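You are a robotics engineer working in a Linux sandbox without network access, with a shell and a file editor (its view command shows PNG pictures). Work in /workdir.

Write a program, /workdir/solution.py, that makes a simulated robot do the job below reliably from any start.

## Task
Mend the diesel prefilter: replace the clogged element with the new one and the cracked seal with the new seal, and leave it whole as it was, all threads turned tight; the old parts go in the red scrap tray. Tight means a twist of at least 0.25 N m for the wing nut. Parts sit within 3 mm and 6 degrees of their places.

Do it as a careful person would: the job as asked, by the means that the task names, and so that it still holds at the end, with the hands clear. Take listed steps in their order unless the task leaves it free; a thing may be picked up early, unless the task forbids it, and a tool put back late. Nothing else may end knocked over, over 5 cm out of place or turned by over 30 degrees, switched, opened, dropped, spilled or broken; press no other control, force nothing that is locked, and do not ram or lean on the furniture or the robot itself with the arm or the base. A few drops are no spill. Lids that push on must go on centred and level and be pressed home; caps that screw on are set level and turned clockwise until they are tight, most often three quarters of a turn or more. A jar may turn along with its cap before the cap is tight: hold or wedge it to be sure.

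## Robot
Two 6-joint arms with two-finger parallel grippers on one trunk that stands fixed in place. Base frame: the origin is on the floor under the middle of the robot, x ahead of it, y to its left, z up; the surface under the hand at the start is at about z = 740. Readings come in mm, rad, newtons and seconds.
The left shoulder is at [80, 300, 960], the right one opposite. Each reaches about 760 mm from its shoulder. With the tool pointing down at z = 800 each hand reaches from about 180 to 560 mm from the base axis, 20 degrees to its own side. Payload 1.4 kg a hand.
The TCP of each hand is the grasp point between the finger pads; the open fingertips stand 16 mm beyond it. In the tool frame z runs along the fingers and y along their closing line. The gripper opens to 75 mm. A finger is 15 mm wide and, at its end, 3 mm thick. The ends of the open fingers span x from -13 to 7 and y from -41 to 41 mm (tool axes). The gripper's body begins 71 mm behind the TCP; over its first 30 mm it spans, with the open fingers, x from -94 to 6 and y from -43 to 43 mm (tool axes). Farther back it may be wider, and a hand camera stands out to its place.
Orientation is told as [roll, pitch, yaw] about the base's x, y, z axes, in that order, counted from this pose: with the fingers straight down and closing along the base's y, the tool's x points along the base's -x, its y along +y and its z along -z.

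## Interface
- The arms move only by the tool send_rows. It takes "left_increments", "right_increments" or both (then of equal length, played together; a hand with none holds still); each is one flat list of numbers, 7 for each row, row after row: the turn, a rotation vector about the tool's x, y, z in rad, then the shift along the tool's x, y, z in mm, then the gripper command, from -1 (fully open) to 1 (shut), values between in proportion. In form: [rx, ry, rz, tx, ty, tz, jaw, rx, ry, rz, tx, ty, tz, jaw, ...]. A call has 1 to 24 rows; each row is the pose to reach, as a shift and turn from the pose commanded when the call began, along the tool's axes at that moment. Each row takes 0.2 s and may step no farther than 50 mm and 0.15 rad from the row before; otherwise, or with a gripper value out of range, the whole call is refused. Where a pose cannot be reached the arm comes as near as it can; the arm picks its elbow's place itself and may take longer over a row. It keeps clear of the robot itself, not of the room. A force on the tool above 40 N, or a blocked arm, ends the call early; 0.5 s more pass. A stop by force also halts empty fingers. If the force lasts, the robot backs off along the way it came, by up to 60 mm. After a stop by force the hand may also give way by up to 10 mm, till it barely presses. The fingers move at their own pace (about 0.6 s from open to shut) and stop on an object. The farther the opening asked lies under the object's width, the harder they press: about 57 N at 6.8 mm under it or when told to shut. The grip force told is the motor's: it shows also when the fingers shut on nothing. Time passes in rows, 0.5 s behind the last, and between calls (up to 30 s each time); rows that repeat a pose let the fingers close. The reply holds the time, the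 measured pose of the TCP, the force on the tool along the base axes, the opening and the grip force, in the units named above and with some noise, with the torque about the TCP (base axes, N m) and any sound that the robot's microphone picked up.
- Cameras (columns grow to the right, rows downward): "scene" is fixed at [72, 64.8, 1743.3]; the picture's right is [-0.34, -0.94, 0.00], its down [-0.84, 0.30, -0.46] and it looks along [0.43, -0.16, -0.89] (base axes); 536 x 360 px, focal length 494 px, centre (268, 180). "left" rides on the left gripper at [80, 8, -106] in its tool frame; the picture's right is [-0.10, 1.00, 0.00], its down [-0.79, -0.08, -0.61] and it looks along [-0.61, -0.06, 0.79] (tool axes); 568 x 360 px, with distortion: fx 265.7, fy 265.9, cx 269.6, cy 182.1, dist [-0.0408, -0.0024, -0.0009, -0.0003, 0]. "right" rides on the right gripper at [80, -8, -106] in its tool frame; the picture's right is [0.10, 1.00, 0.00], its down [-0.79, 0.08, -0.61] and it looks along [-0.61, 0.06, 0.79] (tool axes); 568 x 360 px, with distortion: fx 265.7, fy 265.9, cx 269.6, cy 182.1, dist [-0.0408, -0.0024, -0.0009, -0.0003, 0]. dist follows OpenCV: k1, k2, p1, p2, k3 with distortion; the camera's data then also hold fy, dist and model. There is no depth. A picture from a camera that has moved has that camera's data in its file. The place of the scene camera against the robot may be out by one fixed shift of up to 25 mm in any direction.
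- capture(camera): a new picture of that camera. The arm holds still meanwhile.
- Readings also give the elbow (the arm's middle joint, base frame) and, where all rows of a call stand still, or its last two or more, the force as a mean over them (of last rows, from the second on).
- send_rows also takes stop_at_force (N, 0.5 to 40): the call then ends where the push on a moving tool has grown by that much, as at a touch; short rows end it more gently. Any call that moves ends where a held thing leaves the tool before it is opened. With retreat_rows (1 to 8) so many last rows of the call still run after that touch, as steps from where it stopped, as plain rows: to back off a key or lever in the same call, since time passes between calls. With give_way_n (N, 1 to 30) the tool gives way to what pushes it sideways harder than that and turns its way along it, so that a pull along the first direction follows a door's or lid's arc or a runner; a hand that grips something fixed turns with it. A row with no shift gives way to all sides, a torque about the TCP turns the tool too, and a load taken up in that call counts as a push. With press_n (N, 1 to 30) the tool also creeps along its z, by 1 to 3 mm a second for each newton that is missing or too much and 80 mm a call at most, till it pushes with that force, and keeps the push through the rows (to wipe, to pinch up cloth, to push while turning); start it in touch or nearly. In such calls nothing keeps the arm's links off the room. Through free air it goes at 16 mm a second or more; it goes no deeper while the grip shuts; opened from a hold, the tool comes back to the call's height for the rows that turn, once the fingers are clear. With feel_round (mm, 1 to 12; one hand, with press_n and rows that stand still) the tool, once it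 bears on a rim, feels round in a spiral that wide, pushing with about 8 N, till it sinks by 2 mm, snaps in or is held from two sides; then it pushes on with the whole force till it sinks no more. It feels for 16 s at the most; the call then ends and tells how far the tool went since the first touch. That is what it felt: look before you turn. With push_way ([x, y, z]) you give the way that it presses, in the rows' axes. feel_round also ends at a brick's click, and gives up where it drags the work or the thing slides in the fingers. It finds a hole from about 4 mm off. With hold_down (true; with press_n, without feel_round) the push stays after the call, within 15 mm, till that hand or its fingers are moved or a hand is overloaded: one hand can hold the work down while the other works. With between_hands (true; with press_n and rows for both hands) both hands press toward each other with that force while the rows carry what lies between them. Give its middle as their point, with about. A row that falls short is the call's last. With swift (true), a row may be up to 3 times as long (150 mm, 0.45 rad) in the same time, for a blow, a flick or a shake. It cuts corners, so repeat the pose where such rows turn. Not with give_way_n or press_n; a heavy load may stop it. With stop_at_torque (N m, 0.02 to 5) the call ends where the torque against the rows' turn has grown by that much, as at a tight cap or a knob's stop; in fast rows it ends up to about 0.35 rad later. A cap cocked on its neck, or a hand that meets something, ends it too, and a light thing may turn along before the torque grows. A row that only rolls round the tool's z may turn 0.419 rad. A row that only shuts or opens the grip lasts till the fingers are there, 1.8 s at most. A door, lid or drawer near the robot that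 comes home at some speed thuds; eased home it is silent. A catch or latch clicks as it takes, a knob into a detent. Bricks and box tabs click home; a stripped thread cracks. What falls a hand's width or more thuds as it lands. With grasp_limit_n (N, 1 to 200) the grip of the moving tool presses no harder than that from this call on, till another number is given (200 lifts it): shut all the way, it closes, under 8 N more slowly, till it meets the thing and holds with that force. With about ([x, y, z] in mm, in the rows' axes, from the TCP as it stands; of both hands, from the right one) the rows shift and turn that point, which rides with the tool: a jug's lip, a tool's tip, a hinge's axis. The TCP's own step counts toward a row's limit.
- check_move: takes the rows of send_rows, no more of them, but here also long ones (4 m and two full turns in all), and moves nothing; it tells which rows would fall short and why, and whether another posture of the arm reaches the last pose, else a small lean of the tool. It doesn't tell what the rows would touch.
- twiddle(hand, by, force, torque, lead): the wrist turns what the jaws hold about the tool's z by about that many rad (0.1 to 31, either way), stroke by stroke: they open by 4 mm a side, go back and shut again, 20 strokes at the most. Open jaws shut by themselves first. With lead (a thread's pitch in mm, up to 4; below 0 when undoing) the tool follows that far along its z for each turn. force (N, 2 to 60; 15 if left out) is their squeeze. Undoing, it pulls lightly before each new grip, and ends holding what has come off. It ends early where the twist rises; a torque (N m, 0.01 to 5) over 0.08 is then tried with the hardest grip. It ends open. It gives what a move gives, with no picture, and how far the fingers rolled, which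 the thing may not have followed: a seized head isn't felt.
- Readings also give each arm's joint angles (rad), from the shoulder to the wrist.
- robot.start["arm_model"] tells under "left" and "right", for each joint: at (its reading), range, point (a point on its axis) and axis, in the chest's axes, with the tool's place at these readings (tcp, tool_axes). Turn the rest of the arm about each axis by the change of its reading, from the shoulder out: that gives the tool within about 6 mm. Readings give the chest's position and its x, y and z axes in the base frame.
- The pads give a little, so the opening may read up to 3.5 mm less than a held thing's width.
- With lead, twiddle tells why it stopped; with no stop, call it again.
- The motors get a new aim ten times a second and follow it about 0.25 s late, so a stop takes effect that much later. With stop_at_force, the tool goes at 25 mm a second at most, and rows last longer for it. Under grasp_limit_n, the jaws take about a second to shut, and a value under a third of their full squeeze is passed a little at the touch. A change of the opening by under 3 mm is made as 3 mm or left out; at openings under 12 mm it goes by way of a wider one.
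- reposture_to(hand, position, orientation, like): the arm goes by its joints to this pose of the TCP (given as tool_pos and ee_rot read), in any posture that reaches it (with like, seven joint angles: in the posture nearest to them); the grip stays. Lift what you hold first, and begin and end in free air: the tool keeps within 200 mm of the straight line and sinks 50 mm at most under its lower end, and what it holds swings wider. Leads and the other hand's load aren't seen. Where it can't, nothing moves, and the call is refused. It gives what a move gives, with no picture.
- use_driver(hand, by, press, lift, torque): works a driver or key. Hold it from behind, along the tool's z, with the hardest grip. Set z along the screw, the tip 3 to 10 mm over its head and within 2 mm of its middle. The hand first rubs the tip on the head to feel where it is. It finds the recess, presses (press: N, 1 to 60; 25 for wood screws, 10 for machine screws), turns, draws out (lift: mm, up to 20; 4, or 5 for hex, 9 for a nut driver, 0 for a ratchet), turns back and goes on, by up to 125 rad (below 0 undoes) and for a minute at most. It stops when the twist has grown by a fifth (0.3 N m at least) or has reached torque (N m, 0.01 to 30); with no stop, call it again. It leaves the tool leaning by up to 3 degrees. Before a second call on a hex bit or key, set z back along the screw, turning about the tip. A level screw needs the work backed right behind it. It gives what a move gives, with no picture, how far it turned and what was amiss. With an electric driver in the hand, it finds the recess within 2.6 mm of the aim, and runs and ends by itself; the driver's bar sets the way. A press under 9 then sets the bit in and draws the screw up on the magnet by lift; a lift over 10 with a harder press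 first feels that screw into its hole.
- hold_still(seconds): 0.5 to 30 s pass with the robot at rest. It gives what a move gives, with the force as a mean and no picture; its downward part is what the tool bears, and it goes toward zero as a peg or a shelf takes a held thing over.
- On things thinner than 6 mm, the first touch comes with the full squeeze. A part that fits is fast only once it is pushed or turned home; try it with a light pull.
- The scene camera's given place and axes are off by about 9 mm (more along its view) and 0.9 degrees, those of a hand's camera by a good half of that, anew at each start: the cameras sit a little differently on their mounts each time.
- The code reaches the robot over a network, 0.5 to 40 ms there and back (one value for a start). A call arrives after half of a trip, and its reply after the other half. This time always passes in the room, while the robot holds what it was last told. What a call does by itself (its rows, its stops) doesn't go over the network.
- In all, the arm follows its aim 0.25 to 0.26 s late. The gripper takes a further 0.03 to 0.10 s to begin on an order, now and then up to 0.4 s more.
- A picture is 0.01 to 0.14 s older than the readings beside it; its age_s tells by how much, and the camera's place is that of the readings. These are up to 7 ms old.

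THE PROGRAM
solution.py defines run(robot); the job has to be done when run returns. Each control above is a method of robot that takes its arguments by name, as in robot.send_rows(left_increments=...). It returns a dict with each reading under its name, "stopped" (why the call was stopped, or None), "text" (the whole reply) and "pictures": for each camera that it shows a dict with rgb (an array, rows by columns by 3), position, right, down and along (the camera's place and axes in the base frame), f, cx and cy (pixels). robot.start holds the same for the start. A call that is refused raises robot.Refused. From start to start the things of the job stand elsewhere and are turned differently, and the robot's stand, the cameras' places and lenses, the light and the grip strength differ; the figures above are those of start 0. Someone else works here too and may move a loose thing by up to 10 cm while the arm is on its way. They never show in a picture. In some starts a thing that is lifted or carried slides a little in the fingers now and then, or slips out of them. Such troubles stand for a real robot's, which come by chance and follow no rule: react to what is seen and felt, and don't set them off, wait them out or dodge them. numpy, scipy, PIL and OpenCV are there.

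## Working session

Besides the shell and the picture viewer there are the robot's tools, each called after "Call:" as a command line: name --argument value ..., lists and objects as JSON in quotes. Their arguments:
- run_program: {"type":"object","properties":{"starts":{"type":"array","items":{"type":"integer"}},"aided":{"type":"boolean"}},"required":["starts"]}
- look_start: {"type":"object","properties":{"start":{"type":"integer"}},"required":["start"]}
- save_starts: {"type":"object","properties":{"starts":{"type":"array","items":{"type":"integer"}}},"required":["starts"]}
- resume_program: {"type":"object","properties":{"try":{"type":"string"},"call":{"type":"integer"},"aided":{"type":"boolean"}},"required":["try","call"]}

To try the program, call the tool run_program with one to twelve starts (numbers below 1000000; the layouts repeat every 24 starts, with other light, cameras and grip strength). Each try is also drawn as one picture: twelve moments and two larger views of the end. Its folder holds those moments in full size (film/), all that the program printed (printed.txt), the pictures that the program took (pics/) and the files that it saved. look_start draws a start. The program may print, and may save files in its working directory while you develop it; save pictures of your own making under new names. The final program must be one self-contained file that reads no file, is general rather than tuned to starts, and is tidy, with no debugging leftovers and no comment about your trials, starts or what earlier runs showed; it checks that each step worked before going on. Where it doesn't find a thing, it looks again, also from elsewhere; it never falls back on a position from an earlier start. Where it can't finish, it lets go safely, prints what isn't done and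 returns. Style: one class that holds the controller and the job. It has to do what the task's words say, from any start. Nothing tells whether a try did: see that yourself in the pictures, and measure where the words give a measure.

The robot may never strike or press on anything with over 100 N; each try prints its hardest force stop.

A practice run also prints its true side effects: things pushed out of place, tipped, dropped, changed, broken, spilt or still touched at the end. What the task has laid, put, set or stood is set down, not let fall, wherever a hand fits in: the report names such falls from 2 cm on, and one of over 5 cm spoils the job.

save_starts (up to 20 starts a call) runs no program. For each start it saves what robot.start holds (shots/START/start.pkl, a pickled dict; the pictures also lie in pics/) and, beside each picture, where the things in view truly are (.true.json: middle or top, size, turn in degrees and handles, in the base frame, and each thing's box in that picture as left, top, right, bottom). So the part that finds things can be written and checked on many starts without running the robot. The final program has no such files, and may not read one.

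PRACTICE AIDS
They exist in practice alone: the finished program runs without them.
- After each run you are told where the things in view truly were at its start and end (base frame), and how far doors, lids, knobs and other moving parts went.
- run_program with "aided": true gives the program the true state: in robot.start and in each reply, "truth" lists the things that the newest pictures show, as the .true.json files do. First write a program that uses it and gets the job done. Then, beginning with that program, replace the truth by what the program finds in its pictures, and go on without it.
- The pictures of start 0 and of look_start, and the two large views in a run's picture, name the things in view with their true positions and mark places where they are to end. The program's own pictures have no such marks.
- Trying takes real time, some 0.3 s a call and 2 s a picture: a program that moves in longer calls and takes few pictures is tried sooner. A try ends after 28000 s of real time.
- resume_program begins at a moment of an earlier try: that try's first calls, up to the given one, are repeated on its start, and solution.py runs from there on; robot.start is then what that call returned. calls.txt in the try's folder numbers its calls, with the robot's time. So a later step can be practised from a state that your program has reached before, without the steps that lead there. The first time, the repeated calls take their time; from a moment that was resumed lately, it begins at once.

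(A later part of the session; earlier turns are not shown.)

```bash
cd /workdir; cat src/60_handle.py src/70_job.py src/90_run.py
```

```text
    # ------------------------------------------------------------ picking and placing

    def lower(self, arm, goal, tolerance=1.0, point=(0, 0, 0), short=10):
        """Come down on a pose: settle just short of it, between the fingers' planes, then go on."""
        self.insist(self.glide(arm, self.backed_off(goal, short), 15))
        self.settle(arm, self.backed_off(goal, short), tolerance, point)

    @staticmethod
    def backed_off(tool, by):
        return shifted(by * unit(Z - tool[2, 1] * tool[:3, 1])) @ tool

    def withdraw(self, arm, top):
        """Take the open fingers off a part, and rise to a pose above it."""
        self.glide(arm, self.backed_off(self.tool(arm), 16), 15)
        self.glide(arm, top, 25)

    def pick(self, name, plan):
        """Look closely at a part, grip it and lift it clear."""
        arm, grip, on_stud = plan.arm, plan.grip, self.on_stud(name)
        self.things[name] = plan.start
        top = self.way_out(plan.start, plan.start @ grip.tool)[-1]
        self.travel(arm, top, grip.gape)
        view = self.look_round(arm)
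        if not on_stud:
            there = self.measure(view, name) and np.linalg.norm(gap(plan.start, self.things[name])[:3]) < 12
            if not (self.review(view, but=[name]) and there):
                raise Setback(f"the {name} or something near it has moved")
        tool = self.things[name] @ grip.tool
        try:
            self.lower(arm, tool, short=14)
            self.insist(self.glide(arm, shifted(-4 * grip.backed * Z) @ tool, 8))
            if not grip.backed:
                within = 1.4 if name in RINGS else 2.5
                self.settle(arm, tool, within, 11 * Z, within, tries=3)
            opening = self.jaws(arm, 0, grasp_limit_n=grip.force)
            if abs(opening - grip.width) > 3:
                raise Setback(f"the fingers did not get hold of the {name}")
        except Setback:
            self.jaws(arm, grip.gape)
            self.withdraw(arm, top)
            raise
        hold, held = np.linalg.inv(grip.tool), self.tool(arm)
        off = (np.linalg.inv(held) @ self.things.pop(name) - hold)[:3, 3]
        arm.load, arm.grip, arm.hold = name, grip, shifted(off * (1, 0, 1)) @ hold
        self.insist(self.glide(arm, shifted((top[2, 3] - held[2, 3]) * Z) @ held, 14))
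        self.trim(arm)

    def check_load(self, arm, view):
        """Measure how the part sits in the fingers: much as before, or slid and swung between them."""
        def slid(change):
            return shifted(10 * Z) @ change @ shifted(-10 * Z) @ arm.hold

        name, tool = arm.load, self.view_tool(view)
        sizes = (1.5, 0.4, 1.5, 0.05, 0.05, 0.03) if name in RINGS else (1.5, 0.4, 1.5, 0.01, 0.05, 0.01)
        root = 100 * gap(arm.hold, slid(step(np.diag(sizes) / 100)))
        pose, doubt = tool @ arm.hold, root.T @ root
        near = self.recognise(view, name, pose, doubt, pose)
        starts = [None, near.pose]
        if near.share < 0.75:
            swings, drops = grid([-0.2, 0, 0.2], np.arange(0, SHAPES[name].bounds[1][2] / 3.5, 5)).T
            starts += list(tool @ slid(turned(Y, swings)) @ shifted(np.outer(drops, -Z)))
        far = self.best(self.recognise(view, name, pose, 16 * doubt, start) for start in starts)
        fit = far if far.merit > near.merit + 0.06 else near
        if fit.share > 0.5 and fit.count > 15:
            arm.hold = np.linalg.inv(tool) @ fit.pose

    def bring_over(self, arm, places, costs):
        """Carry the load over the best of these places. Returns that place, or None."""
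        for _ in range(4):
            tool = np.linalg.inv(arm.hold)
            place = self.best_stance(arm, arm.load, tool, arm.grip.gape, places, costs)[1]
            if place is None:
                return None
            self.travel(arm, self.way_out(place, place @ tool)[-1])
            view = self.look_round(arm)
            self.check_load(arm, view)
            if not self.review(view):
                raise Setback("something has moved near the place")
            if np.linalg.norm(gap(np.eye(4), arm.hold @ tool) / np.repeat([5, 0.1], 3)) < 1:
                return place
        raise Setback(f"the {arm.load} does not sit still in the fingers")

    def let_go(self, arm, place, top):
        """Release the load where it stands, and rise."""
        if np.linalg.norm(gap(self.tool(arm), self.goal_tool(arm))[:3]) > 2 or arm.load == "bowl":
            self.retrim(arm, np.zeros(6))
            self.glide(arm, shifted(-0.5 * Z) @ self.tool(arm))
        self.things[arm.load], arm.load = place, None
        self.jaws(arm, arm.grip.gape)
        self.withdraw(arm, top)

    def set_down(self, arm, place):
        """Stand the load on the bench or in the tray, from just above."""
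        tool, top = place @ np.linalg.inv(arm.hold), self.goal_tool(arm)
        self.lower(arm, tool, 2.5)
        self.insist(self.glide(arm, shifted((-1 if arm.load in RINGS else -4) * Z) @ tool, 6))
        self.let_go(arm, place, top)

    def thread_on(self, arm, place):
        """Lower the load over the stud, centring it before each narrow spot."""
        name, top = arm.load, self.goal_tool(arm)
        gates, end = GATES[name]

        def tool_at(foot):
            return shifted(aside + (foot - end) * Z) @ place @ np.linalg.inv(arm.hold)

        ahead, aside = unit(np.cross(top[:3, 1], Z)), 0
        self.settle(arm, tool_at(STUD_TOP + 14), 4, arm.hold[:3, 3], 8)
        for foot, mouth in gates:
            for attempt, aside in enumerate(np.outer((0, 0, 2, -2, 4, -4), ahead)):
                self.insist(self.glide(arm, tool_at(foot + 7), 14))
                if attempt or foot < STUD_TOP - 20:
                    self.check_load(arm, self.look_round(arm))
                self.settle(arm, tool_at(foot + 5), 0.6, carry(arm.hold, mouth * Z)[0], tries=4)
                deepest = foot - 12 if foot > end + 20 else end
                self.glide(arm, tool_at(deepest - 4 * (deepest == end and name not in RINGS)), 6)
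                if name == "nut":
                    self.check_load(arm, self.look_round(arm))
                off = (self.tool(arm) @ arm.hold - place)[:3, 3] - (deepest - end) * Z
                if off[2] < np.clip((foot - deepest) / 2, 3.5, 6) and (name != "nut" or np.hypot(*off[:2]) < 2.2):
                    break
            else:
                self.glide(arm, top, 14)
                raise Setback(f"the {name} does not go over the stud")
        if name in RINGS:
            self.settle(arm, tool_at(end), 0.7, arm.hold[:3, 3], 2, tries=4)
        elif deepest > end:
            self.glide(arm, tool_at(end - 4), 8)
        self.let_go(arm, place, top)

    def arrived(self, name, goal):
        """Whether a part, as last seen, lies where it should."""
        pose = self.things[name]
        if goal == "tray":
            x, y, z = carry(np.linalg.inv(self.things["tray"]), self.middle(name))[0]
            return abs(x) < 50 and abs(y) < 80 and z < (20 if name in RINGS else 42)
        if goal == "bench":
            return distance(SHAPES["head"], carry(np.linalg.inv(self.things["head"]), self.middle(name)))[0] > 55
        off = gap(self.things["head"], pose)
        if name in RINGS:
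            return np.hypot(*off[:2]) < 7 and lean(pose) < 0.4 and self.clasping(name, 1) is not None
        highest = GATES[name][1] + (3 if name == "nut" else 6.5)
        return np.hypot(*off[:2]) < 4 and off[2] < highest and lean(pose) < 0.2

    def transfer(self, name, goal):
        """Bring a part to the bench, the tray or the stud, by way of the bench if need be."""
        for _ in range(6):
            arm = next((arm for arm in self.arms if arm.load == name), None)
            if goal == "tray" and (not arm or goal not in self.things):
                self.locate("tray")
            if not arm:
                self.locate(name)
                if self.arrived(name, goal):
                    return
                choices = self.destinations(name, self.middle(name), goal, self.fallen(name))
                plan = next(filter(None, (self.plan(name, *stances) for _, stances in choices)), None)
                if not plan:
                    raise Setback(f"no hand can get at the {name}")
                self.pick(name, plan)
                arm = plan.arm
            here = (self.tool(arm) @ arm.hold)[:3, 3]
            for where, stances in self.destinations(name, here, goal, arm.grip.righting):
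                place = self.bring_over(arm, *stances)
                if place is not None:
                    (self.thread_on if where == "stud" else self.set_down)(arm, place)
                    break
            else:
                raise Setback(f"the {name} cannot be put down as it is held")
        raise Setback(f"the {name} does not stay where it is put")

    # ------------------------------------------------------------ the job

    def fit_arms(self):
        """The arms that are calibrated well enough to work with."""
        return [arm for arm in self.arms if len(arm.sightings) >= 5]

    def find_filter(self, arm):
        """Look over the bench from high up until the filter's head is in view."""
        for x, y, heading, tilt in ((280, 180, -0.6, 0.2), (300, 250, 0.1, 0.2), (280, 100, -0.9, 0.35)):
            self.travel(arm, tool_pose([x, arm.side * y, BENCH + 320], arm.side * heading, tilt), OPEN)
            self.jaws(arm, OPEN, 1)
            view = self.look(arm)
            self.sight_fingers(view)
            fit = self.best(self.search(view, "head"))
            if fit and fit.count > 80:
                if "head" not in self.things:
                    self.things["head"] = frame(bearing(fit.pose[:3, 0]) * Z, [*fit.pose[:2, 3], BENCH])
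                    self.things.update({name: self.seat(name) for name in SEATS if "new" not in name})
                if self.sight_head(view, ("head", "bowl"), fit.pose):
                    return view
        return None

    def calibrate_on_filter(self, arm):
        """Look at the filter from several sides, to learn this arm's errors."""
        head, views = self.things["head"][:3, 3], []
        leans, nearer = np.r_[np.arange(0, 0.6, 0.1), [0.6] * 6], np.r_[[0] * 6, range(0, 150, 25)]
        drawn_in = frame(np.outer(leans, -Y), np.outer(nearer, -X)) @ shifted(np.outer(60 * leans, Z))
        for heading, tilt, back, up in ((0, 0.4, 50, 180), (0, 0.75, 100, 130), (1, 0.35, 30, 150),
                                        (1.6, 0, -10, 130), (0, 0.15, 0, 130), (-1, 0.35, 30, 150),
                                        (-1.6, 0, -10, 130)):
            poses = (frame(bearing(head - arm.shoulder) * Z, head + 80 * Z) @ drawn_in
                     @ turned(Z, heading) @ tool_pose([-back, 0, up], 0, tilt))
            usable = np.isfinite(self.strain(arm, poses[:, None], OPEN, margin=15))
            if usable.any():
                self.travel(arm, poses[usable.argmax()])
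                self.jaws(arm, OPEN, 1)
                views.append(self.look(arm))
                self.sight_fingers(views[-1])
                self.sight_head(views[-1], ("head", "bowl"))
        return views

    def survey(self):
        """Find the filter, calibrate both arms on it, and find the other things."""
        for arm in self.arms[::-1]:
            view = arm not in self.fit_arms() and self.find_filter(arm)
            if view:
                views = [view] + self.calibrate_on_filter(arm)
                if arm in self.fit_arms():
                    self.surveys += views[:2]
        if not self.fit_arms():
            raise Setback("the filter is nowhere to be seen")
        self.last_seen = self.middle("head")
        self.spot(self.surveys, "leaflet")
        for name in ("tray", "new element", "new seal"):
            if not self.spot(self.surveys, name):
                self.locate(name)

    def sight_nut(self, arm):
        """Look down on the nut on the stud. Returns the heading across its wings, and its height."""
        head = self.things["head"][:3, 3]
        for side in (0, 0.9, -0.9):
            above = tool_pose(head + 208 * Z, self.outward(arm) + side, 0.3)
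            self.travel(arm, self.within_reach(arm, above), OPEN)
            if self.measure_on_stud(self.look_round(arm), "nut") and self.arrived("nut", "stud"):
                nut = self.things["nut"]
                return bearing(nut[:3, 0]), np.clip(nut[2, 3] - BENCH, SEATS["nut"], NUT_FREE)
        raise Setback("the nut is not on the stud")

    def outward(self, arm):
        return bearing(self.middle("head") - arm.shoulder)

    def on_nut(self, arm, heading, foot):
        """The tool's pose with the tips of the nut's wings between the pads."""
        tool = tool_pose(self.things["head"][:3, 3] + (foot + 20.5) * Z, heading, 0.2)
        return self.within_reach(arm, tool) @ shifted(3 * X)

    def straddle_nut(self, arm, heading, foot):
        self.travel(arm, self.on_nut(arm, heading, foot + 32), NUT_GAPE)
        self.insist(self.glide(arm, self.on_nut(arm, heading, foot), 10))
        self.settle(arm, self.on_nut(arm, heading, foot), 0.7)

    def swing(self, arm, start, end, foot, rows, **options):
        """Turn the tool about the stud. Returns why it was stopped, or None."""
        headings = np.linspace(start, end, rows + 1)[1:]
        return self.send(arm, self.solve(arm, self.on_nut(arm, headings, foot))[0], **options)

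    def regrip_nut(self, arm, start, end, foot):
        """Let go of the nut, swing back half a turn and take its tips again."""
        headings = np.r_[start, np.linspace(start, end, 10), end, end, end]
        self.insist(self.send(arm, self.solve(arm, self.on_nut(arm, headings, foot))[0],
                              [NUT_GAPE] * 12 + [NUT_PINCH] * 2, swift=True))

    def leave_nut(self, arm):
        self.jaws(arm, NUT_GAPE)
        self.glide(arm, self.within_reach(arm, shifted(34 * Z) @ self.tool(arm)))

    def unscrew(self):
        """Undo the nut in half turns until it lifts off the stud, and keep hold of it."""
        arm, grip = self.nearest_arm(self.middle("head")), GRIPS["nut"][0]
        end = self.outward(arm) + np.pi / 2
        for _ in range(6):
            heading, foot = self.sight_nut(arm)
            turn = (end - heading - 0.25) % np.pi + 0.25
            self.straddle_nut(arm, end - turn, foot)
            self.jaws(arm, NUT_SQUEEZE, grasp_limit_n=200)
            for stroke in range(5):
                if stroke:
                    turn = np.pi
                    self.regrip_nut(arm, end, end - turn, foot)
                self.insist(self.swing(arm, end - turn, end, foot, 10 if stroke else 20, swift=True))
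                foot = min(foot + PITCH * turn / (2 * np.pi), NUT_FREE)
                if foot > NUT_FREE - 0.8:
                    held = self.tool(arm)
                    self.glide(arm, self.on_nut(arm, end, foot + 11), 6)
                    if (self.tool(arm) - held)[2, 3] > 6 and abs(self.opening(arm) - grip.width) < 2:
                        del self.things["nut"]
                        nut = frame(end * Z, self.things["head"][:3, 3] + foot * Z)
                        arm.load, arm.grip, arm.hold = "nut", grip, np.linalg.inv(held) @ nut
                        return
                    self.glide(arm, self.on_nut(arm, end, foot))
            self.leave_nut(arm)
        raise Setback("the nut does not come off")

    def screw_on(self):
        """Put the nut on the stud, run it down in half turns and tighten it."""
        self.transfer("nut", "stud")
        arm, snug = self.nearest_arm(self.middle("head")), False
        end = self.outward(arm) - np.pi / 2
        for _ in range(9):
            heading, foot = self.sight_nut(arm)
            turn = (heading - end - 0.25) % np.pi + 0.25
            self.straddle_nut(arm, end + turn, foot)
            if snug and self.tighten(arm, end + turn, foot):
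                return
            snug = not snug and self.run_down(arm, end + turn, end, foot)
        raise Setback("the nut does not get tight")

    def run_down(self, arm, start, end, foot):
        """Give the nut a few half turns, pressing at first. Returns whether it has met the bowl."""
        self.jaws(arm, NUT_PINCH, grasp_limit_n=200)
        stopped = self.swing(arm, start, end, foot - 6 * (foot > NUT_FREE - 2), 24, stop_at_torque=0.15)
        for _ in range(4):
            if not stopped:
                foot = max(foot - PITCH / 2, SEATS["nut"])
                self.regrip_nut(arm, end, end + np.pi, foot)
                stopped = self.swing(arm, end + np.pi, end, foot, 23, stop_at_torque=0.15)
        self.leave_nut(arm)
        return bool(stopped)

    def tighten(self, arm, heading, foot):
        """Twist the nut home. Returns whether it took the torque and has stayed there."""
        self.jaws(arm, NUT_SQUEEZE, grasp_limit_n=200)
        torque = float(np.clip(0.0095 * self.read(arm, "finger_force"), 0.38, 0.5))
        stopped = self.swing(arm, heading, heading - 0.55, foot, 22, stop_at_torque=torque) or ""
        reached = bearing(self.tool(arm)[:3, 1]) - np.pi / 2
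        self.leave_nut(arm)
        heading, foot = self.sight_nut(arm)
        return "torque" in stopped and wrap(heading - reached, np.pi) < 0.15 and foot < SEATS["nut"] + 3

    def clasping(self, name, side):
        """Two ways up from a grip across a seal: as it lies, and level in its seat. None if no room."""
        arm, seat, ring = self.nearest_arm(self.middle("head")), self.seat(name), self.things[name]
        ring = frame(unit(np.cross(Z, ring[:3, 2])) * lean(ring), ring[:3, 3])
        places = np.array([ring, shifted(seat[:3, 3])]) @ turned(Z, SPINS)[:, None]
        ways = self.way_out(places, places @ CLASP)
        cost = self.strain(arm, ways.reshape(len(SPINS), -1, 4, 4), OPEN, [name])
        cost += 3 * wrap(SPINS - self.outward(arm) - 1.3 * side) ** 2
        return ways[cost.argmin()] if np.isfinite(cost.min()) else None

    def clasp_seal(self, name, side):
        """Come down round the stud and grip a seal across, where the stud keeps it round.

        Returns the arm and its way up from the pose that holds the seal level in its seat.
        """
        arm, ways = self.nearest_arm(self.middle("head")), self.clasping(name, side)
        if ways is None:
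            raise Setback(f"the hand has no room round the {name}")
        way, level = ways
        self.travel(arm, way[-1], OPEN)
        self.settle(arm, way[-1], 3, height=8)
        self.lower(arm, way[0], short=14)
        self.insist(self.glide(arm, way[0], 8))
        self.settle(arm, way[0], 1, height=2.5, tries=3)
        if abs(self.jaws(arm, 0, grasp_limit_n=200) - 56) > 3:
            self.unclasp(arm, way)
            raise Setback(f"the fingers did not get hold of the {name}")
        return arm, level

    def unclasp(self, arm, way):
        self.jaws(arm, OPEN)
        self.glide(arm, way[-1], 20)

    def seated(self, name, within):
        """Whether a seal, as last seen, lies in its seat all round."""
        off = carry(np.linalg.inv(self.seat(name)) @ self.things[name], circle(SEAL_RADIUS, 0, 8))
        return self.on_stud(name) and off[:, 2].max() < within

    def unseat_old_seal(self):
        """Pull the old seal out of its seat, and leave it lying loosely on the spigot."""
        if self.setbacks:
            self.locate("old seal")
        for side in (1, -1, 1):
            if not self.seated("old seal", 8):
                return
            arm, way = self.clasp_seal("old seal", side)
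            for pull in (28, 45, 62, 80):
                self.glide(arm, shifted(pull * Z) @ way[0], 12)
                if (self.tool(arm) - way[0])[2, 3] > max(pull / 2, 16):
                    break
            self.settle(arm, shifted(14.5 * Z) @ way[0], 0.8, 7 * Z, 1.5)
            self.unclasp(arm, way)
            self.locate("old seal")
        raise Setback("the old seal is still in its seat")

    def fit_new_seal(self):
        """Lay the new seal on the spigot, level it and push it home, from both sides."""
        self.transfer("new seal", "stud")
        for attempt, side in enumerate((1, -1, 1, -1)):
            arm, way = self.clasp_seal("new seal", side)
            rise = (self.things["new seal"] - self.seat("new seal"))[2, 3]
            self.glide(arm, shifted((rise + 3 * (rise > 7)) * Z) @ way[0], 8)
            self.send(arm, self.paced(arm, self.bearing_down(arm, way[0], 30 + 2 * attempt), 8))
            self.jaws(arm, 0, 3)
            self.send(arm, self.paced(arm, self.bearing_down(arm, way[0], 1), 20))
            self.unclasp(arm, way)
            self.locate("new seal")
            if self.seated("new seal", 4) and attempt:
                return
        raise Setback("the new seal is not home in its seat")

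    def clear_away(self):
        """Put down whatever is still held, and take both hands away."""
        for arm in self.arms:
            if arm.load:
                self.transfer(arm.load, "bench")
        for arm in self.arms:
            self.go_home(arm)

    def persist(self, action, *arguments):
        """Do a step, anew after each setback. Returns whether it got done."""
        for self.setbacks in range(8):
            try:
                action(*arguments)
                return True
            except (Setback, self.robot.Refused) as trouble:
                print(f"Setback: {trouble}")
        return False

    def mend(self):
        steps = [
            ("find the filter and the new parts", self.survey),
            ("unscrew the wing nut", self.unscrew),
            ("put the wing nut aside", self.transfer, "nut", "bench"),
            ("take off the bowl", self.transfer, "bowl", "bench"),
            ("take off the collar", self.transfer, "collar", "bench"),
            ("put the clogged element in the tray", self.transfer, "old element", "tray"),
            ("pull off the cracked seal", self.unseat_old_seal),
            ("put the cracked seal in the tray", self.transfer, "old seal", "tray"),
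            ("fit the new seal", self.fit_new_seal),
            ("fit the new element", self.transfer, "new element", "stud"),
            ("put the collar back", self.transfer, "collar", "stud"),
            ("put the bowl back", self.transfer, "bowl", "stud"),
            ("screw the wing nut tight", self.screw_on)]
        while steps and self.persist(*steps[0][1:]):
            del steps[0]
        self.persist(self.clear_away)
        print("Not done: " + "; ".join(what for what, *_ in steps) if steps else "The filter is mended.")


def run(robot):
    PrefilterMender(robot).mend()
```

```bash
cd /workdir; cat dev/full.py dev/drop.py dev/v9.py dev/v6.py dev/ds.py dev/mk dev/tb dev/dryall dev/ed.py
```

```text
TN={'new seal':'new seal','new element':'new element','collar':'element collar','bowl':'filter bowl','nut':'wing nut','old element':'clogged element','old seal':'cracked seal','rest':'seal rest','tray':'red scrap tray','leaflet':'leaflet'}
HT={'new seal':6,'old seal':6,'new element':60,'old element':60,'collar':19,'bowl':92,'nut':23,'rest':12,'tray':30,'leaflet':265}
TRACE = []; _print = print
class Quit(BaseException): pass
def print(*a):
    TRACE.append(' '.join(map(str, a)))
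    if TRACE[-1].startswith('Setback') and sum(x.startswith('Setback') for x in TRACE) > LIMIT: raise Quit
class Dev(PrefilterMender):
    def log(s, *a): print(s.robot.n, 't%.0f' % s.reading['clock'], *a)
    def err(s, name, pose):
        H = s.things['head']; p = carry(np.linalg.inv(H) @ pose, HT[name] / 2 * Z)[0]; out = f'at {p.round(1)} lean {np.degrees(lean(pose)):.0f}'
        t = s.robot.truth.get(TN[name]); fresh = any(x['name'] == TN[name] for x in s.robot.log[-1][2].get('truth') or [])
        if 'filter bowl' in s.robot.truth and not hasattr(s, 'fc'): s.fc = np.r_[s.robot.truth['filter bowl']['centre'][:2], BENCH]
        if t and fresh and hasattr(s, 'fc'):
            out += f" err {(p - (np.r_[t['centre'][:2], sum(t['foot_top_z']) / 2] - s.fc)).round(1)} tilt {t['tilt']}"
            if name == 'nut': out += ' yawerr %.0f' % np.degrees(wrap(gap(H, pose)[5] - np.radians(t['yaw'] + 90), np.pi))
        return out
    def recognise(s, *a, **k): f = super().recognise(*a, **k); s.__dict__.setdefault('_f', []).append(f); s._f = s._f[-12:]; return f
    def q(s, pose):
        f = min(s._f, key=lambda f: np.abs(f.pose - pose).max()) if pose is not None else s.best(s._f); s._f = []
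        return f'[{f.likeness:.2f} {f.share:.2f} {f.count}]'
    def measure(s, v, n): s._f = []; ok = super().measure(v, n); s.log('measure', n, ok, s.q(s.things[n] if ok else None), s.err(n, s.things[n])); return s.cheat(n, ok)
    def measure_on_stud(s, v, n): s._f = []; ok = super().measure_on_stud(v, n); s.log('onstud', n, ok, s.q(s.things[n] if ok else None), s.err(n, s.things.get(n, s.seat(n)))); return s.cheat(n, ok)
    def cheat(s, n, ok):
        t = s.robot.truth.get(TN[n])
        if not CHEAT or not t or t['tilt'] > 2: return ok
        P = s.things['head'] @ frame(Z * np.radians(t['yaw'] + 90), np.r_[t['centre'][:2], sum(t['foot_top_z']) / 2 - HT[n] / 2] - s.fc)
        if not ok or (n in RINGS and s.on_stud(n)): s.things[n] = P
        return True
    def spot(s, v, n): ok = super().spot(v, n); s.log('spot', n, ok, s.err(n, s.things[n]) if ok else ''); return ok
    def check_load(s, arm, v):
        h = arm.hold; s._f = []; r = super().check_load(arm, v); P = s.view_tool(v) @ arm.hold; d = gap(h, arm.hold)
        s.log('load', arm.load, s.q(P), 'change %.1f %.0f' % (np.linalg.norm(d[:3]), np.degrees(np.linalg.norm(d[3:]))), 'open', s.opening(arm), s.err(arm.load, P)); return r
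    def sight_head(s, v, *a):
        b = s.view_tool(v); ok = super().sight_head(v, *a); d = np.linalg.norm((s.view_tool(v) - b)[:3, 3])
        if not ok or d > 1.5: s.log('head', v.arm.name, ok, 'shift %.1f' % d)
        return ok
    def settle(s, arm, goal, *a, **k):
        n = s.robot.n; ok = super().settle(arm, goal, *a, **k)
        if not ok: s.log('settle FAILED', (s.tool(arm) - goal)[:3, 3])
        return ok
    def pick(s, n, plan):
        s.log('PICK', n, plan.arm.name, 'grip', [g.tool.tobytes() for g in GRIPS[n]].index(plan.grip.tool.tobytes()), 'cost %.1f' % plan.cost); super().pick(n, plan); s.log('picked', s.opening(plan.arm))
    def let_go(s, arm, place, *a): s.log('let go', arm.load, 'off', (s.tool(arm) @ arm.hold - place)[:3, 3].round(1), 'F', s.read(arm, 'force')); super().let_go(arm, place, *a)
    def send(s, arm, *a, **k):
        n = len(s.robot.log)
        try: return super().send(arm, *a, **k)
        finally:
            for _, _, o in s.robot.log[n:]:
                x = [x[:150] for x in o['text'].split('\n') if 'heard' in x or 'out of reach' in x]
                if x or o['stopped']: s.log('!!', (o['stopped'] or '')[:80], *x, '@', '/'.join(f.name for f in traceback.extract_stack()[-4:-1]))
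    def persist(s, action, *a):
        s.log('== STEP', action.__name__, *a); s.stage = getattr(s, 'stage', -1) + 1
        return s.stage < getattr(s, 'skip', 0) or super().persist(action, *a)
def finish(job):
    open('trace.txt', 'w').write('\n'.join(TRACE) + '\n'); job.robot.save()
    _print('t=%.0f' % job.reading['clock'], ' | '.join(x[:70] for x in TRACE if x.startswith(('Setback', 'Not done', 'The filter', 'Traceback')))[:400])
def run(robot):
    job = begin(robot, *RESUME, cls=Dev)
    if RESUME: job.skip, job.stage = job.stage, -1
    try: job.mend()
    except Quit: pass
    except Exception: print(traceback.format_exc())
    finally: finish(job)
RESUME = (); LIMIT = 3; CHEAT = False

# practice-only: tip parts out of the fingers, then stand them up again
Full = Dev
class Dev(Full):
    def tip(s, arm):
        n = arm.load; done = s.__dict__.setdefault('dropped', [])
        rng = np.random.default_rng(int(abs(s.things['head'][0, 3]) * 1000) + len(done))
        if n in done or n not in DROP: return
        done.append(n)
        if rng.random() > CHANCE: return
        T = s.tool(arm); c = shifted(T[:3, 3])
        for k in range(60):
            a = rng.uniform(0, 7); ang = rng.uniform(.7, 1.3) * (1 - k / 70) * (.5 if n in RINGS else 1)
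            P = c @ turned(np.array([np.cos(a), np.sin(a), 0]), np.linspace(0, ang, 5)) @ np.linalg.inv(c) @ T
            if np.isfinite(s.strain(arm, P[None], OPEN, margin=10)[0]): s.glide(arm, P[-1]); break
        s.log('TIP', n, 'ang %.1f' % ang); arm.load, s.last_seen = None, (s.tool(arm) @ arm.hold)[:3, 3]; s.jaws(arm, OPEN, 4)
        raise Setback(f'the {n} was tipped out')
    def set_down(s, arm, place): s.tip(arm); super().set_down(arm, place)
    def pick(s, n, plan):
        super().pick(n, plan)
        if 'new' in n: s.tip(plan.arm)
    def arrived(s, n, goal): return super().arrived(n, goal) and not (SHORT and (s.fallen(n) or n not in s.__dict__.get('dropped', [])))
    def mend(s):
        if not SHORT: return super().mend()
        s.persist(s.survey); s.persist(s.unscrew)
        for n in DROP:
            s.log('== STEP', n)
            for s.setbacks in (0, 0, 1, 2):
                try: s.transfer(n, 'bench'); break
                except (Setback, s.robot.Refused) as e: print('Setback:', e)
            else: print('Not done', n)
DROP = ['nut', 'bowl', 'collar', 'new element']; SHORT = True; CHANCE = 1; LIMIT = 20
# spot fallen parts offline: v9.py PATTERN name [maxdist]
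from ds import *
ims=[]
for d in sorted(glob.glob(f'/workdir/runs/{sys.argv[1]}')):
  R=Run(d.split('/')[-1]); fc=R.truth(R.n0)['filter bowl']['centre']; k=sys.argv[2]; cnt=0
  for n in R.caps():
    T={x['name']:x for x in R.call(n)[2].get('truth') or []}; t=T.get(TN[k])
    if not t or t['tilt']<40 or cnt>=int(sys.argv[3]): continue
    j,v=R.view(n); m=carry(tpose(j,T,k,fc),HT[k]/2*Z)[0]; uv=px(j,v,m)[0]; dist=np.linalg.norm(j.camera(v)[:3,3]-m)
    if v.arm.load or dist>420 or not j.in_sight(v,m+circle(HT[k]/2+10,0,8),[k]).all(): continue
    j.things.pop(k,0); F=[]; rec=j.recognise; j.recognise=lambda *a,**kw:(F.append(rec(*a,**kw)),F[-1])[1]; t0=time.time()
    ok=j.spot([v],k); f=j.best([f for f in F if f.sure or not ok]); cnt+=1; s=dist/(90 if HT[k]>50 else 50); im=up(v,s)
    if f: dots(im,px(j,v,carry(f.pose,j.visible_edges(v,k,f.pose)[:,:3])),s,(0,255,255) if ok else (255,0,0),1.2); print(d[-3:],n,'d%.0f'%dist,ok,(carry(f.pose,HT[k]/2*Z)[0]-m).round(),'lean %.0f/%d'%(np.degrees(lean(f.pose)),t['tilt']),'[%.2f %.2f %d]'%(f.likeness,f.share,f.count),'%.1fs'%(time.time()-t0))
    ims.append(crop(im,uv,s,300,300,tag=f'{d[-3:]}/{n}'))
sheet(ims[:15],5)
# offline accuracy of measure / measure_on_stud / check_load / spot: v6.py PATTERN names...
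from ds import *
import collections
G=collections.defaultdict(list); rng=np.random.default_rng(0); ims=[]
for s in samples(sys.argv[1],sys.argv[2:],300,40):
    j,v,k=copy.copy(s.j),s.v,s.name; j.things=dict(j.things); F=[]; rec=j.recognise; j.recognise=lambda *a,**kw:(F.append(rec(*a,**kw)),F[-1])[1]
    if int(s.tag.split("/")[1])<54: continue
    uv=px(j,v,carry(s.P,SHAPES[k].middle))[0]
    if abs(uv[0]-270)>90 or not 50<uv[1]<260: continue
    if s.sit=='stud' and any(o in j.things and j.on_stud(o) and SEATS[o]>SEATS[k] for o in SEATS if o!='bowl' and k!='bowl') or k=='bowl' and 'nut' in j.things and j.on_stud('nut'): continue
    if k=='tray' and (v.arm.load or s.dist<220) or s.sit=='stud' and k in RINGS and s.dist<200: continue
    if s.sit=='hand':
        if not s.near: continue
        W=j.view_tool(v); m=HT[k]/2*Z; v.arm.hold=shifted(rng.normal(size=3)*(1.2,.3,1.2)+(carry(s.P,m)-carry(W@v.arm.hold,m))[0]@W[:3,:3]*(1,0,1))@v.arm.hold; j.check_load(v.arm,v); P=j.view_tool(v)@v.arm.hold; ok=j.best(F).share>.5
    elif s.sit=='stud': ok=j.measure_on_stud(v,k); P=j.best(F).pose
    else: j.things[k]=shifted(rng.normal(size=3)*(3,3,1))@s.P; ok=j.measure(v,k); P=j.things[k]
    f=min(F,key=lambda f:abs(f.pose-P).max()); m=HT[k]/2*Z; e=(carry(P,m)-carry(s.P,m))[0]; dl=np.degrees(lean(P))-s.tilt
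    G[k,s.sit].append([ok,np.hypot(*e[:2]),e[2],dl,f.likeness,f.share,f.count])
    if not ok or np.linalg.norm(e)>(3.5 if s.near else 6) or abs(dl)>4: len(ims)<21 and print(s.tag,k,s.sit,ok,e.round(1),'lean %.0f/%d'%(dl+s.tilt,s.tilt),'[%.2f %.2f %d]'%(f.likeness,f.share,f.count)); ims.append(tile(s,f.pose,200))
for k in sorted(G):
    x=np.array(G[k],float); print(k,len(x),'ok %.2f'%x[:,0].mean(),'xy',np.percentile(x[:,1],[50,95]).round(1),'z',np.percentile(x[:,2],[5,50,95]).round(1),'lean',np.percentile(x[:,3],[5,95]).round(),'like',np.percentile(x[:,4],[5,50]),'share',np.percentile(x[:,5],[5,50]))
if ims: sheet(ims[:21],7)
# dataset of (job, view, name, true pose, situation) from aided runs
import sys; sys.path.insert(0,'/workdir/dev')
from lg import *
def samples(pattern,names,far=330,tilt=3):
    for d in sorted(glob.glob(f'/workdir/runs/{pattern}')):
        R=Run(d.split('/')[-1]+'/../'+d.split('/')[-1]) if 0 else Run(d.split('/')[-1]); fc=R.truth(R.n0)['filter bowl']['centre']
        for n in R.caps():
            T={x['name']:x for x in R.call(n)[2].get('truth') or []}
            if not any(TN[k] in T for k in names) or 'head' not in R.D['states'][n]['things']: continue
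            j,v=R.view(n)
            if len(v.arm.sightings)<6: continue
            for k in names:
                if TN[k] not in T or T[TN[k]]['tilt']>tilt: continue
                P=tpose(j,T,k,fc); m=carry(P,SHAPES[k].middle)[0]; eye=j.camera(v)[:3,3]; dist=np.linalg.norm(m-eye)
                if dist>far: continue
                e=j.visible_edges(v,k,P); full=SHAPES[k].edges(carry(np.linalg.inv(P),eye)[0])
                if len(e)<(.15 if k in RINGS else .4)*len(full): continue
                sit='hand' if v.arm.load==k else 'stud' if np.hypot(*(P-j.things['head'])[:2,3])<10 else 'tray' if k.startswith('old') and abs(P[2,3]-BENCH-4)<1.5 else 'bench'
                if sit=='stud' and k not in('nut','bowl') and 'bowl' in j.things and j.on_stud('bowl'): continue
                if sit=='stud' and v.arm.load: continue
                yield SimpleNamespace(j=j,v=v,name=k,P=P,tilt=T[TN[k]]['tilt'],sit=sit,dist=dist,ray=unit(m-eye),tag=f"{d.split('start')[-1]}/{n}",near=np.hypot(*(P-j.things['head'])[:2,3])<130)
def tile(s,P=None,size=260,mm=None,edges=True):
    j,v=s.j,s.v; P=s.P if P is None else P; mm=mm or 1.35*np.ptp(SHAPES[s.name].shell,axis=0).max(); k=size/(mm*266/s.dist); k=min(k,9)
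    im=up(v,k); im=np.uint8(255*(im/255.)**.7)
    if edges: dots(im,px(j,v,carry(P,j.visible_edges(v,s.name,P)[:,:3])),k,(0,255,255) if s.name!='new seal' else (255,0,0),1.2)
    return crop(im,px(j,v,carry(s.P,np.mean(SHAPES[s.name].bounds,0))),k,size,tag=s.tag)
def pinned(s,**k):
    # fit with the depth held at the truth
    r=s.P[:3,:3].T@s.ray; D=spread(2.5,(.012,.012,.03)); D[:3,:3]-=6.2*np.outer(r,r)
    return s.j.recognise(s.v,s.name,s.P,D,s.P)
#!/bin/bash
cd /workdir; cat src/[1-8]*.py dev/rec.py $(for f in "$@"; do echo dev/$f; done) > solution.py; python3 -m py_compile solution.py
#!/bin/bash
# troubles of runs matching $1
for d in /workdir/runs/$1*; do echo "## ${d##*/}"; grep -v 'torque grew' $d/trace.txt | grep -E -B${2:-0} '^Setback|!!|FAILED|Error' | grep -v -E '^--|^Setback: a move' | cut -c1-${3:-210} | head -${4:-8}; done
#!/bin/bash
cd /workdir; export OMP_NUM_THREADS=1 OPENBLAS_NUM_THREADS=1
(python3 dev/dry.py 'range(12)' "$@" > /tmp/o1 2>&1 & sleep 2; python3 dev/dry.py 'range(12,24)' "$@" > /tmp/o2 2>&1; wait); cat /tmp/o1 /tmp/o2 | grep -v mended | uniq | sed 's/ calls cpu [0-9]*//' | cut -c1-230
def sub(p,*pairs):
    import glob; p=glob.glob(f'/workdir/src/{p}_*')[0] if isinstance(p,int) else p
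    s=open(p).read()
    for a,b in zip(pairs[::2],pairs[1::2]):
        assert s.count(a)==1,(p,a,s.count(a)); s=s.replace(a,b)
    open(p,'w').write(s)
def cut(p,a,b,new):
    import glob; p=glob.glob(f'/workdir/src/{p}_*')[0] if isinstance(p,int) else p
    s=open(p).read(); i=s.index(a); j=s.index(b,i+1) if b else len(s); open(p,'w').write(s[:i]+new+s[j:])
```

```bash
cd /workdir; time dev/dryall 1
```

```text
0 641s 305 bowl:r0/4 coll:r0/3 olde:r0/7 olds:r0/7 news:r4/3 newe:r0/4 coll:r0/2 bowl:r0/2 nut:r0/2
1 653s 307 bowl:r0/5 coll:r0/4 olde:l0/7 olds:r0/6 news:r4/3 newe:r0/4 coll:r0/2 bowl:r0/2 nut:r0/2
2 636s 301 bowl:l0/5 coll:l0/4 olde:l0/6 olds:l4/6 news:l4/2 newe:l0/4 coll:l0/2 bowl:l0/3 nut:l0/3
3 645s 309 bowl:r0/5 coll:r0/4 olde:r0/6 olds:l0/6 news:r4/3 newe:r0/4 coll:r0/2 bowl:r0/2 nut:r0/2
4 611s 299 bowl:r0/4 coll:r0/3 olde:r0/6 olds:r0/6 news:r4/3 newe:r0/3 coll:r0/2 bowl:r0/2 nut:r0/2
5 658s 307 bowl:r0/4 coll:r0/3 olde:r0/7 olds:l4/6 news:r0/4 newe:r0/3 coll:r0/2 bowl:r0/2 nut:r0/2
6 649s 305 bowl:r0/4 coll:r0/4 olde:r0/5 olds:r0/6 news:l4/5 newe:r0/3 coll:r0/2 bowl:r0/2 nut:r0/2
7 638s 304 bowl:r0/4 coll:r0/3 olde:r0/6 olds:r0/6 news:r0/4 newe:r0/4 coll:r0/2 bowl:r0/2 nut:r0/2
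8 645s 307 bowl:r0/5 coll:r0/4 olde:l0/8 olds:r0/7 news:l2/5 newe:r0/4 coll:r0/2 bowl:r0/3 nut:r3/6
9 656s 308 bowl:r0/5 coll:r0/4 olde:l4/12 olds:r0/7 news:r0/4 newe:r0/4 coll:r0/2 bowl:r0/3 nut:r1/4
10 637s 303 bowl:r0/4 coll:r0/5 olde:r0/5 olds:r0/6 news:r4/3 newe:r0/4 coll:r0/2 bowl:r0/2 nut:r0/2
11 645s 308 bowl:r0/5 coll:r0/4 olde:r4/11 olds:r0/7 news:r4/2 newe:r0/5 coll:r0/2 bowl:r0/3 nut:r0/2
12 615s 298 bowl:r0/4 coll:r0/4 olde:r0/6 olds:r0/6 news:r0/2 newe:r0/4 coll:r0/2 bowl:r0/2 nut:r0/2
13 625s 304 bowl:l0/9 coll:l0/5 olde:l0/6 olds:l0/6 news:l0/2 newe:l0/4 coll:l0/2 bowl:l0/3 nut:l0/2
14 643s 304 bowl:l0/7 coll:l0/4 olde:l0/6 olds:l4/6 news:r4/3 newe:l0/5 coll:l0/2 bowl:l0/4 nut:l0/3
15 628s 302 bowl:l0/9 coll:l0/5 olde:l0/6 olds:l0/6 news:l4/2 newe:l0/4 coll:l0/2 bowl:l0/2 nut:l0/4
16 635s 306 bowl:r0/5 coll:r0/4 olde:r0/6 olds:l0/5 news:r0/3 newe:r0/4 coll:r0/2 bowl:r0/2 nut:r1/4
17 635s 302 bowl:l0/5 coll:l0/4 olde:l0/6 olds:l4/6 news:l4/3 newe:r4/10 coll:l0/3 bowl:l0/3 nut:l1/7
18 663s 310 bowl:r0/5 coll:r0/4 olde:r0/6 olds:l0/6 news:r1/6 newe:r0/4 coll:r0/2 bowl:r0/2 nut:r0/3
19 633s 303 bowl:r0/4 coll:r0/4 olde:r0/5 olds:r0/6 news:r0/4 newe:r0/3 coll:r0/2 bowl:r0/2 nut:r0/2
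20 631s 301 bowl:l0/6 coll:l0/5 olde:l0/5 olds:l4/6 news:l4/2 newe:l0/5 coll:l0/2 bowl:l0/2 nut:l1/4
21 648s 307 bowl:r0/5 coll:r0/4 olde:l4/12 olds:r0/7 news:r4/3 newe:r0/5 coll:r0/2 bowl:r0/3 nut:r0/3
22 639s 304 bowl:l0/9 coll:l0/5 olde:l0/6 olds:l0/6 news:r6/6 newe:l0/4 coll:l0/2 bowl:l0/2 nut:l1/5
23 665s 310 bowl:r0/4 coll:r0/4 olde:l0/7 olds:r0/6 news:r0/4 newe:r0/4 coll:r0/2 bowl:r0/2 nut:r0/2
real	3m34.865s
user	6m57.696s
sys	0m5.572s
```

```bash
cd /workdir; cat dev/lg.py dev/rec.py dev/dry.py dev/calls.py dev/near.py
```

```text
import sys,pickle,glob; sys.path.insert(0,'/workdir/dev')
src=''.join(open(f).read() for f in sorted(glob.glob('/workdir/src/[1-8]*.py')))+open('/workdir/dev/rec.py').read()
open('/tmp/cur_sol.py','w').write(src); sys.path.insert(0,'/tmp')
from cur_sol import *
from mont import mont
class Run:
    def __init__(s,name):
        s.D=pickle.load(open(glob.glob(f'/workdir/runs/{name}*/log.pkl')[0],'rb')); s.n0=s.D['n']-len(s.D['log'])+1
    def call(s,n): return s.D['log'][n-s.n0]
    def job(s,n): return restore({k:v for k,v in s.D['states'][n].items() if k!='surveys'}|{'reading':{k:v for k,v in s.D['states'][n]['reading'].items() if k!='pictures'}},None)
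    def caps(s): return [n for n in range(s.n0+1,s.D['n']+1) if s.call(n)[0]=='capture']
    def truth(s,n):
        t={}
        for m in range(s.n0,n+1):
            for x in s.call(m)[2].get('truth') or []: t[x['name']]=x
        return t
    def view(s,n,after=True):
        j=s.job(n if after else n-1); name,k,o=s.call(n); j.robot=SimpleNamespace(capture=lambda **k:o)
        return j,j.look(j.arms[HANDS.index(k['camera'])])
def up(v,s): return cv2.resize(np.clip(np.asarray(v.lens['rgb'],np.float32)*v.arm.gain,0,255).astype(np.uint8),None,fx=s,fy=s,interpolation=cv2.INTER_CUBIC)
def px(j,v,P): return j.project(v,carry(np.linalg.inv(j.camera(v)),P))
def dots(im,uv,s,col=(0,255,0),r=1):
    for u in np.atleast_2d(uv):
        if np.all(np.abs(u)<2000): cv2.circle(im,tuple(np.round(((u+.5)*s-.5)*16).astype(int).tolist()),int(r*16),col,-1,cv2.LINE_AA,4)
def crop(im,c,s,w,h=None,tag=None):
    h=h or w; c=np.ravel(c)
    M=np.float32([[1,0,-round(c[0]*s-w/2)],[0,1,-round(c[1]*s-h/2)]]); im=np.ascontiguousarray(cv2.warpAffine(im,M,(w,h))[::-1,::-1])
    if tag is not None: cv2.putText(im,str(tag),(3,13),0,.45,(0,0,0),3); cv2.putText(im,str(tag),(3,13),0,.45,(255,255,0),1)
    return im
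def sheet(ims,cols=4): mont(ims,'/tmp/m.png',cols,rot=False)
def ray(j,v,uv):
    p=v.lens; K=np.array([[p['f'],0,p['cx']-.5],[0,p['fy'],p['cy']-.5],[0,0,1]])
    n=cv2.undistortPoints(np.asarray(uv,float).reshape(-1,1,2),K,np.array(p['dist'],float)).reshape(-1,2); C=j.camera(v)
    return C[:3,3],np.c_[n,np.ones(len(n))]@C[:3,:3].T
def rectify(j,v,origin,ex,ey,w,h,s):
    g=grid(np.arange(h*s),np.arange(w*s)); P=np.asarray(origin,float)+np.outer(g[:,1]/s,ex)+np.outer(g[:,0]/s,ey)
    return cv2.remap(up(v,1),np.float32(px(j,v,P)).reshape(int(h*s),int(w*s),2),None,cv2.INTER_CUBIC)
TN={'new seal':'new seal','new element':'new element','collar':'element collar','bowl':'filter bowl','nut':'wing nut','old element':'clogged element','old seal':'cracked seal','rest':'seal rest','tray':'red scrap tray','leaflet':'leaflet'}
HT={'new seal':6,'old seal':6,'new element':60,'old element':60,'collar':19,'bowl':92,'nut':23,'rest':12,'tray':30,'leaflet':265}
def tpose(j,t,name,fc=None):
    t=t[TN[name]]; H=j.things['head']; c=np.round(H[:2,3]/50)*50 if fc is None else np.array(fc[:2])
    return H@frame(Z*np.radians(t['yaw']+90),[*(t['centre'][:2]-c),sum(t['foot_top_z'])/2-BENCH-HT[name]/2])

# ---- development only
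import pickle, time, copy, traceback, os
np.set_printoptions(precision=2, suppress=True, linewidth=170)
import copyreg; copyreg.pickle(Grip, lambda g: (SimpleNamespace, (), dict(vars(g))))
class Rec:
    def __init__(s, robot):
        s.r = robot; s.start = robot.start; s.Refused = robot.Refused; s.log = [('start', {}, robot.start)]; s.n = 0; s.truth = {}; s.job = None; s.states = {}
        s.take(robot.start)
    def take(s, o):
        for t in o.get('truth') or []: s.truth[t['name']] = t
    def __getattr__(s, name):
        def f(**k):
            if s.job is not None: s.states[s.n] = snapshot(s.job)
            o = getattr(s.r, name)(**k); s.n += 1; s.log.append((name, k, o)); s.take(o); return o
        return f
    def save(s):
        s.states[s.n] = snapshot(s.job)
        pickle.dump(dict(log=s.log, states=s.states, n=s.n), open('log.pkl', 'wb'))
def snapshot(job):
    d = {k: copy.copy(v) for k, v in vars(job).items() if k not in ('robot', 'reading', 'arms', 'random')}
    d['arms'] = [SimpleNamespace(**{k: copy.copy(v) if isinstance(v, (list, dict)) else v for k, v in vars(a).items()}) for a in job.arms]
    d.pop('_f', 0)
    d['reading'] = job.reading; d['random'] = copy.deepcopy(job.random)
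    return d
def restore(state, robot, cls=None):
    job = object.__new__(cls or PrefilterMender); vars(job).update(copy.deepcopy(state)); job.robot = robot
    for v in getattr(job, 'surveys', []): v.arm = job.arms[HANDS.index(v.arm.name)]
    return job
def begin(robot, run=None, call=None, cls=None):
    rec = Rec(robot)
    if run:
        D = pickle.load(open(f'/workdir/runs/{run}/log.pkl', 'rb')); job = restore(D['states'][call], rec, cls); rec.n = call
        for c in D['log'][:len(D['log']) - (D['n'] - call)]: rec.take(c[2])
    else: job = (cls or PrefilterMender)(rec)
    rec.job = job
    return job
def show(job, arm, tag=''):
    l = job.reading; h = arm.name; T = job.tool(arm); rel = T[:3, 3] - (job.things['head'][:3, 3] if 'head' in job.things else 0)
    extra = [x for x in l['text'].split('\n') if not x.startswith(('left_', 'right_', 'chest', 'left joints', 'right joints', 'clock', 'stopped', 'stops so'))]
    lag = job.goal_tool(arm)[:3, 3] - T[:3, 3]
    print(job.robot.n, tag, f"t={l['clock']}", 'rel', rel.round(1), 'lag', lag.round(1), 'hd %.0f' % np.degrees(wrap(bearing(T[:3, 1]) - np.pi / 2)), 'F', l[h + '_force'], 'Tz', l[h + '_wrist_torque'][2], 'open', l[h + '_opening'], l[h + '_finger_force'], (l['stopped'] or '')[:110], extra or '')
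def tr(job, *names):
    for n in names:
        t = job.robot.truth.get(n)
        if t: print('     ', n, t['centre'], 'yaw', t['yaw'], 'tilt', t['tilt'], t['foot_top_z'], t['size'])
# planning-only dry run: perfect kinematics, vision stubbed
import sys; sys.path.insert(0,'/workdir/dev')
from lg import *
import json
def layout(n):
    T={}
    for f in glob.glob(f'/workdir/shots/{n}/pics/*.true.json'):
        for t in json.load(open(f))['things']: T[t['name']]=t
    W={k:frame(Z*np.radians(T[v]['yaw']+90),[*T[v]['centre'][:2],T[v]['foot_top_z'][0]]) for k,v in TN.items() if v in T}
    W['head']=shifted([*W['bowl'][:2,3],BENCH]); W.setdefault('tray',shifted(270*Y)@W['head'])
    for k in SEATS:
        if 'new' not in k: W[k]=W['head']@shifted(SEATS[k]*Z)
    return W
class Fake:
    Refused=EOFError
    def __init__(s,n): s.start=pickle.load(open(f'/workdir/shots/{n}/start.pkl','rb')); s.r={k:v for k,v in s.start.items() if k!='pictures'}; s.t=0; s.n=0
    def send_rows(s,**k):
        h='left' if 'left_increments' in k else 'right'; rows=np.reshape(k[h+'_increments'],(-1,7)); arm=s.job.arms[HANDS.index(h)]
        P=frame(np.r_[np.zeros((1,3)),rows[:,:3]],np.r_[np.zeros((1,3)),rows[:,3:6]]); d=np.linalg.norm(gap(P[:-1],P[1:]).reshape(-1,2,3),axis=2).max(0)/(3 if k.get('swift') else 1)
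        assert d[0]<=50 and d[1]<=.15,d
        T=arm.aim@P[-1]; s.t+=.2*len(rows)+.5; s.n+=1
        s.r={**s.r,h+'_tool_pos':T[:3,3],h+'_ee_rot':Rotation.from_matrix((T@turned(Y,-np.pi))[:3,:3]).as_euler('xyz'),'stopped':None,'text':''}
        w=(1-rows[-1,6])*OPEN/2; s.r[h+'_opening']=44.8 if round(w) in (38,41) else w if w>1 else s.job.gw
        if 'stop_at_torque' in k: s.r['stopped']='torque'
        return s.r
class Dry(PrefilterMender):
    def survey(s):
        s.things=dict(s.W); s.last_seen=s.middle('head'); s.surveys=[0]; s.gw=58; s.notes=[]
        for a in s.arms: a.sightings=[0]*5; a.errors=a.errors+s.random.normal(size=30)*ERROR_SIZES*np.r_[np.full(24,.8),np.full(6,.4)]
        for a in s.arms: s.go_home(a)
    def likeness(s,v,p,poses): return np.ones(len(poses))
    def look_round(s,arm): s.jaws(arm,arm.width,1); s.robot.t+=2
    def measure(s,*a): return True
    measure_on_stud=measure_rest=check_load=measure
    def review(s,*a,**k): return True
    def settle(s,arm,goal,*a,**k): s.send(arm,s.paced(arm,s.solve(arm,goal)[0],20)); s.robot.t+=1.4
    def unscrew(s): s.things['nut']=shifted(7*Z)@s.things['nut']; super().unscrew()
    def tighten(s,arm,*a): super().tighten(arm,*a); return True
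    def clasp_seal(s,n,*a): s.gw=56; r=super().clasp_seal(n,*a); s.things[n]=s.seat(n)@shifted(10*Z*(n=='old seal')); return r
    def pick(s,name,plan):
        s.gw=plan.grip.width; s.notes.append(f"{name.replace(' ','')[:4]}:{plan.arm.name[0]}{[g is plan.grip for g in GRIPS[name]].index(True)}/{plan.cost:.0f}"); super().pick(name,plan)
    def send(s,arm,path,*a,**k):
        q=np.atleast_2d(path); room=min((q-arm.limits[0]).min(),(arm.limits[1]-q).min(),q[:,2].min()-.3)
        if room<.02: s.notes.append(f'ROOM{room:.2f}@'+'/'.join(f.name for f in traceback.extract_stack()[-4:-1]))
        return super().send(arm,path,*a,**k)
def one(n,seed=0,move=False):
    W=layout(n); rng=np.random.default_rng(seed*100+n)
    if not {'new seal','new element'}<=set(W): print(n,'incomplete',set(TN)-set(W)); return
    if move:
        k=rng.choice(['new seal','new element'])
        while 1:
            a=rng.uniform(0,7); P=W[k].copy(); P[:2,3]+=rng.uniform(40,100)*np.array([np.cos(a),np.sin(a)]); P[2,3]=BENCH
            if P[0,3]>200 and min(distance(SHAPES[o],carry(np.linalg.inv(Q),P[:3,3]))[0] for o,Q in W.items() if o!=k)>45: break
        W[k]=P; print(k,P[:2,3].round(),end=' ')
    R=Fake(n); j=R.job=Dry(R); j.W=W; j.random=rng; t=time.time(); j.mend(); print(n,f'{R.t:.0f}s {R.n} calls cpu {time.time()-t:.0f}',*dict.fromkeys(j.notes))
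if __name__=='__main__':
    for n in eval(sys.argv[1]): one(n,int(sys.argv[2]),len(sys.argv)>3)
# calls.py RUN from to [thing]
from lg import *
R=Run(sys.argv[1]); fc=R.truth(R.n0).get('filter bowl',{}).get('centre')
for n in range(int(sys.argv[2]),int(sys.argv[3])+1):
    name,k,o=R.call(n); j=R.job(n)
    if name=='capture': print(n,'capture'); continue
    h='left' if 'left_increments' in k else 'right'; a=j.arms[HANDS.index(h)]; H=j.things['head'][:3,3]; T=j.tool(a)
    p=j.job if 0 else R.job(n-1).arms[HANDS.index(h)]; r=np.reshape(k[h+'_increments'],(-1,7)); A=p.aim@frame(r[-1,:3],r[-1,3:6])
    t=[x for x in o.get('truth') or [] if len(sys.argv)>4 and x['name']==TN[sys.argv[4]]]
    print(n,h[0],len(r),*[f'{x[:7]}={v}' for x,v in k.items() if 'incr' not in x and x!='push_way'],'tcp',(T[:3,3]-H).round(1),'aim-is',(A-j.read_pose(a))[:3,3].round(1),'F',o[h+'_force'],'op',o[h+'_opening'],(o['stopped'] or '')[:50],*[f"| {np.subtract(x['centre'],[*fc[:2],740])} t{x['tilt']}" for x in t])
# near.py RUN call: nearest balls to each thing
from lg import *
R=Run(sys.argv[1])
for n in map(int,sys.argv[2:]):
    name,k,o=R.call(n); j=R.job(n); h='left' if 'left_increments' in k else 'right'; a=j.arms[HANDS.index(h)]; T=j.tool(a); B=gripper_balls(j.opening(a)); P=carry(T,B[:,:3])
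    print(n,h,'x',T[:3,0].round(2),'y',T[:3,1].round(2),'z',T[:3,2].round(2),'tcp',T[:3,3].round(),'joints',a.joints.round(2))
    for nm,p in j.things.items():
        d=distance(SHAPES[nm],carry(np.linalg.inv(p),P))-np.maximum(B[:,3],0); i=np.argsort(d)[:3]
        if d[i[0]]<25: print('  ',nm,d[i].round(1),B[i,:3].round().tolist())
    print('   bench',(P[:,2]-BENCH).min().round(1))
```

```bash
cd /workdir; cp -r src src_047b; dev/mk full.py drop.py; tail -3 solution.py
```

```text
                except (Setback, s.robot.Refused) as e: print('Setback:', e)
            else: print('Not done', n)
DROP = ['nut', 'bowl', 'collar', 'new element']; SHORT = True; CHANCE = 1; LIMIT = 20
```

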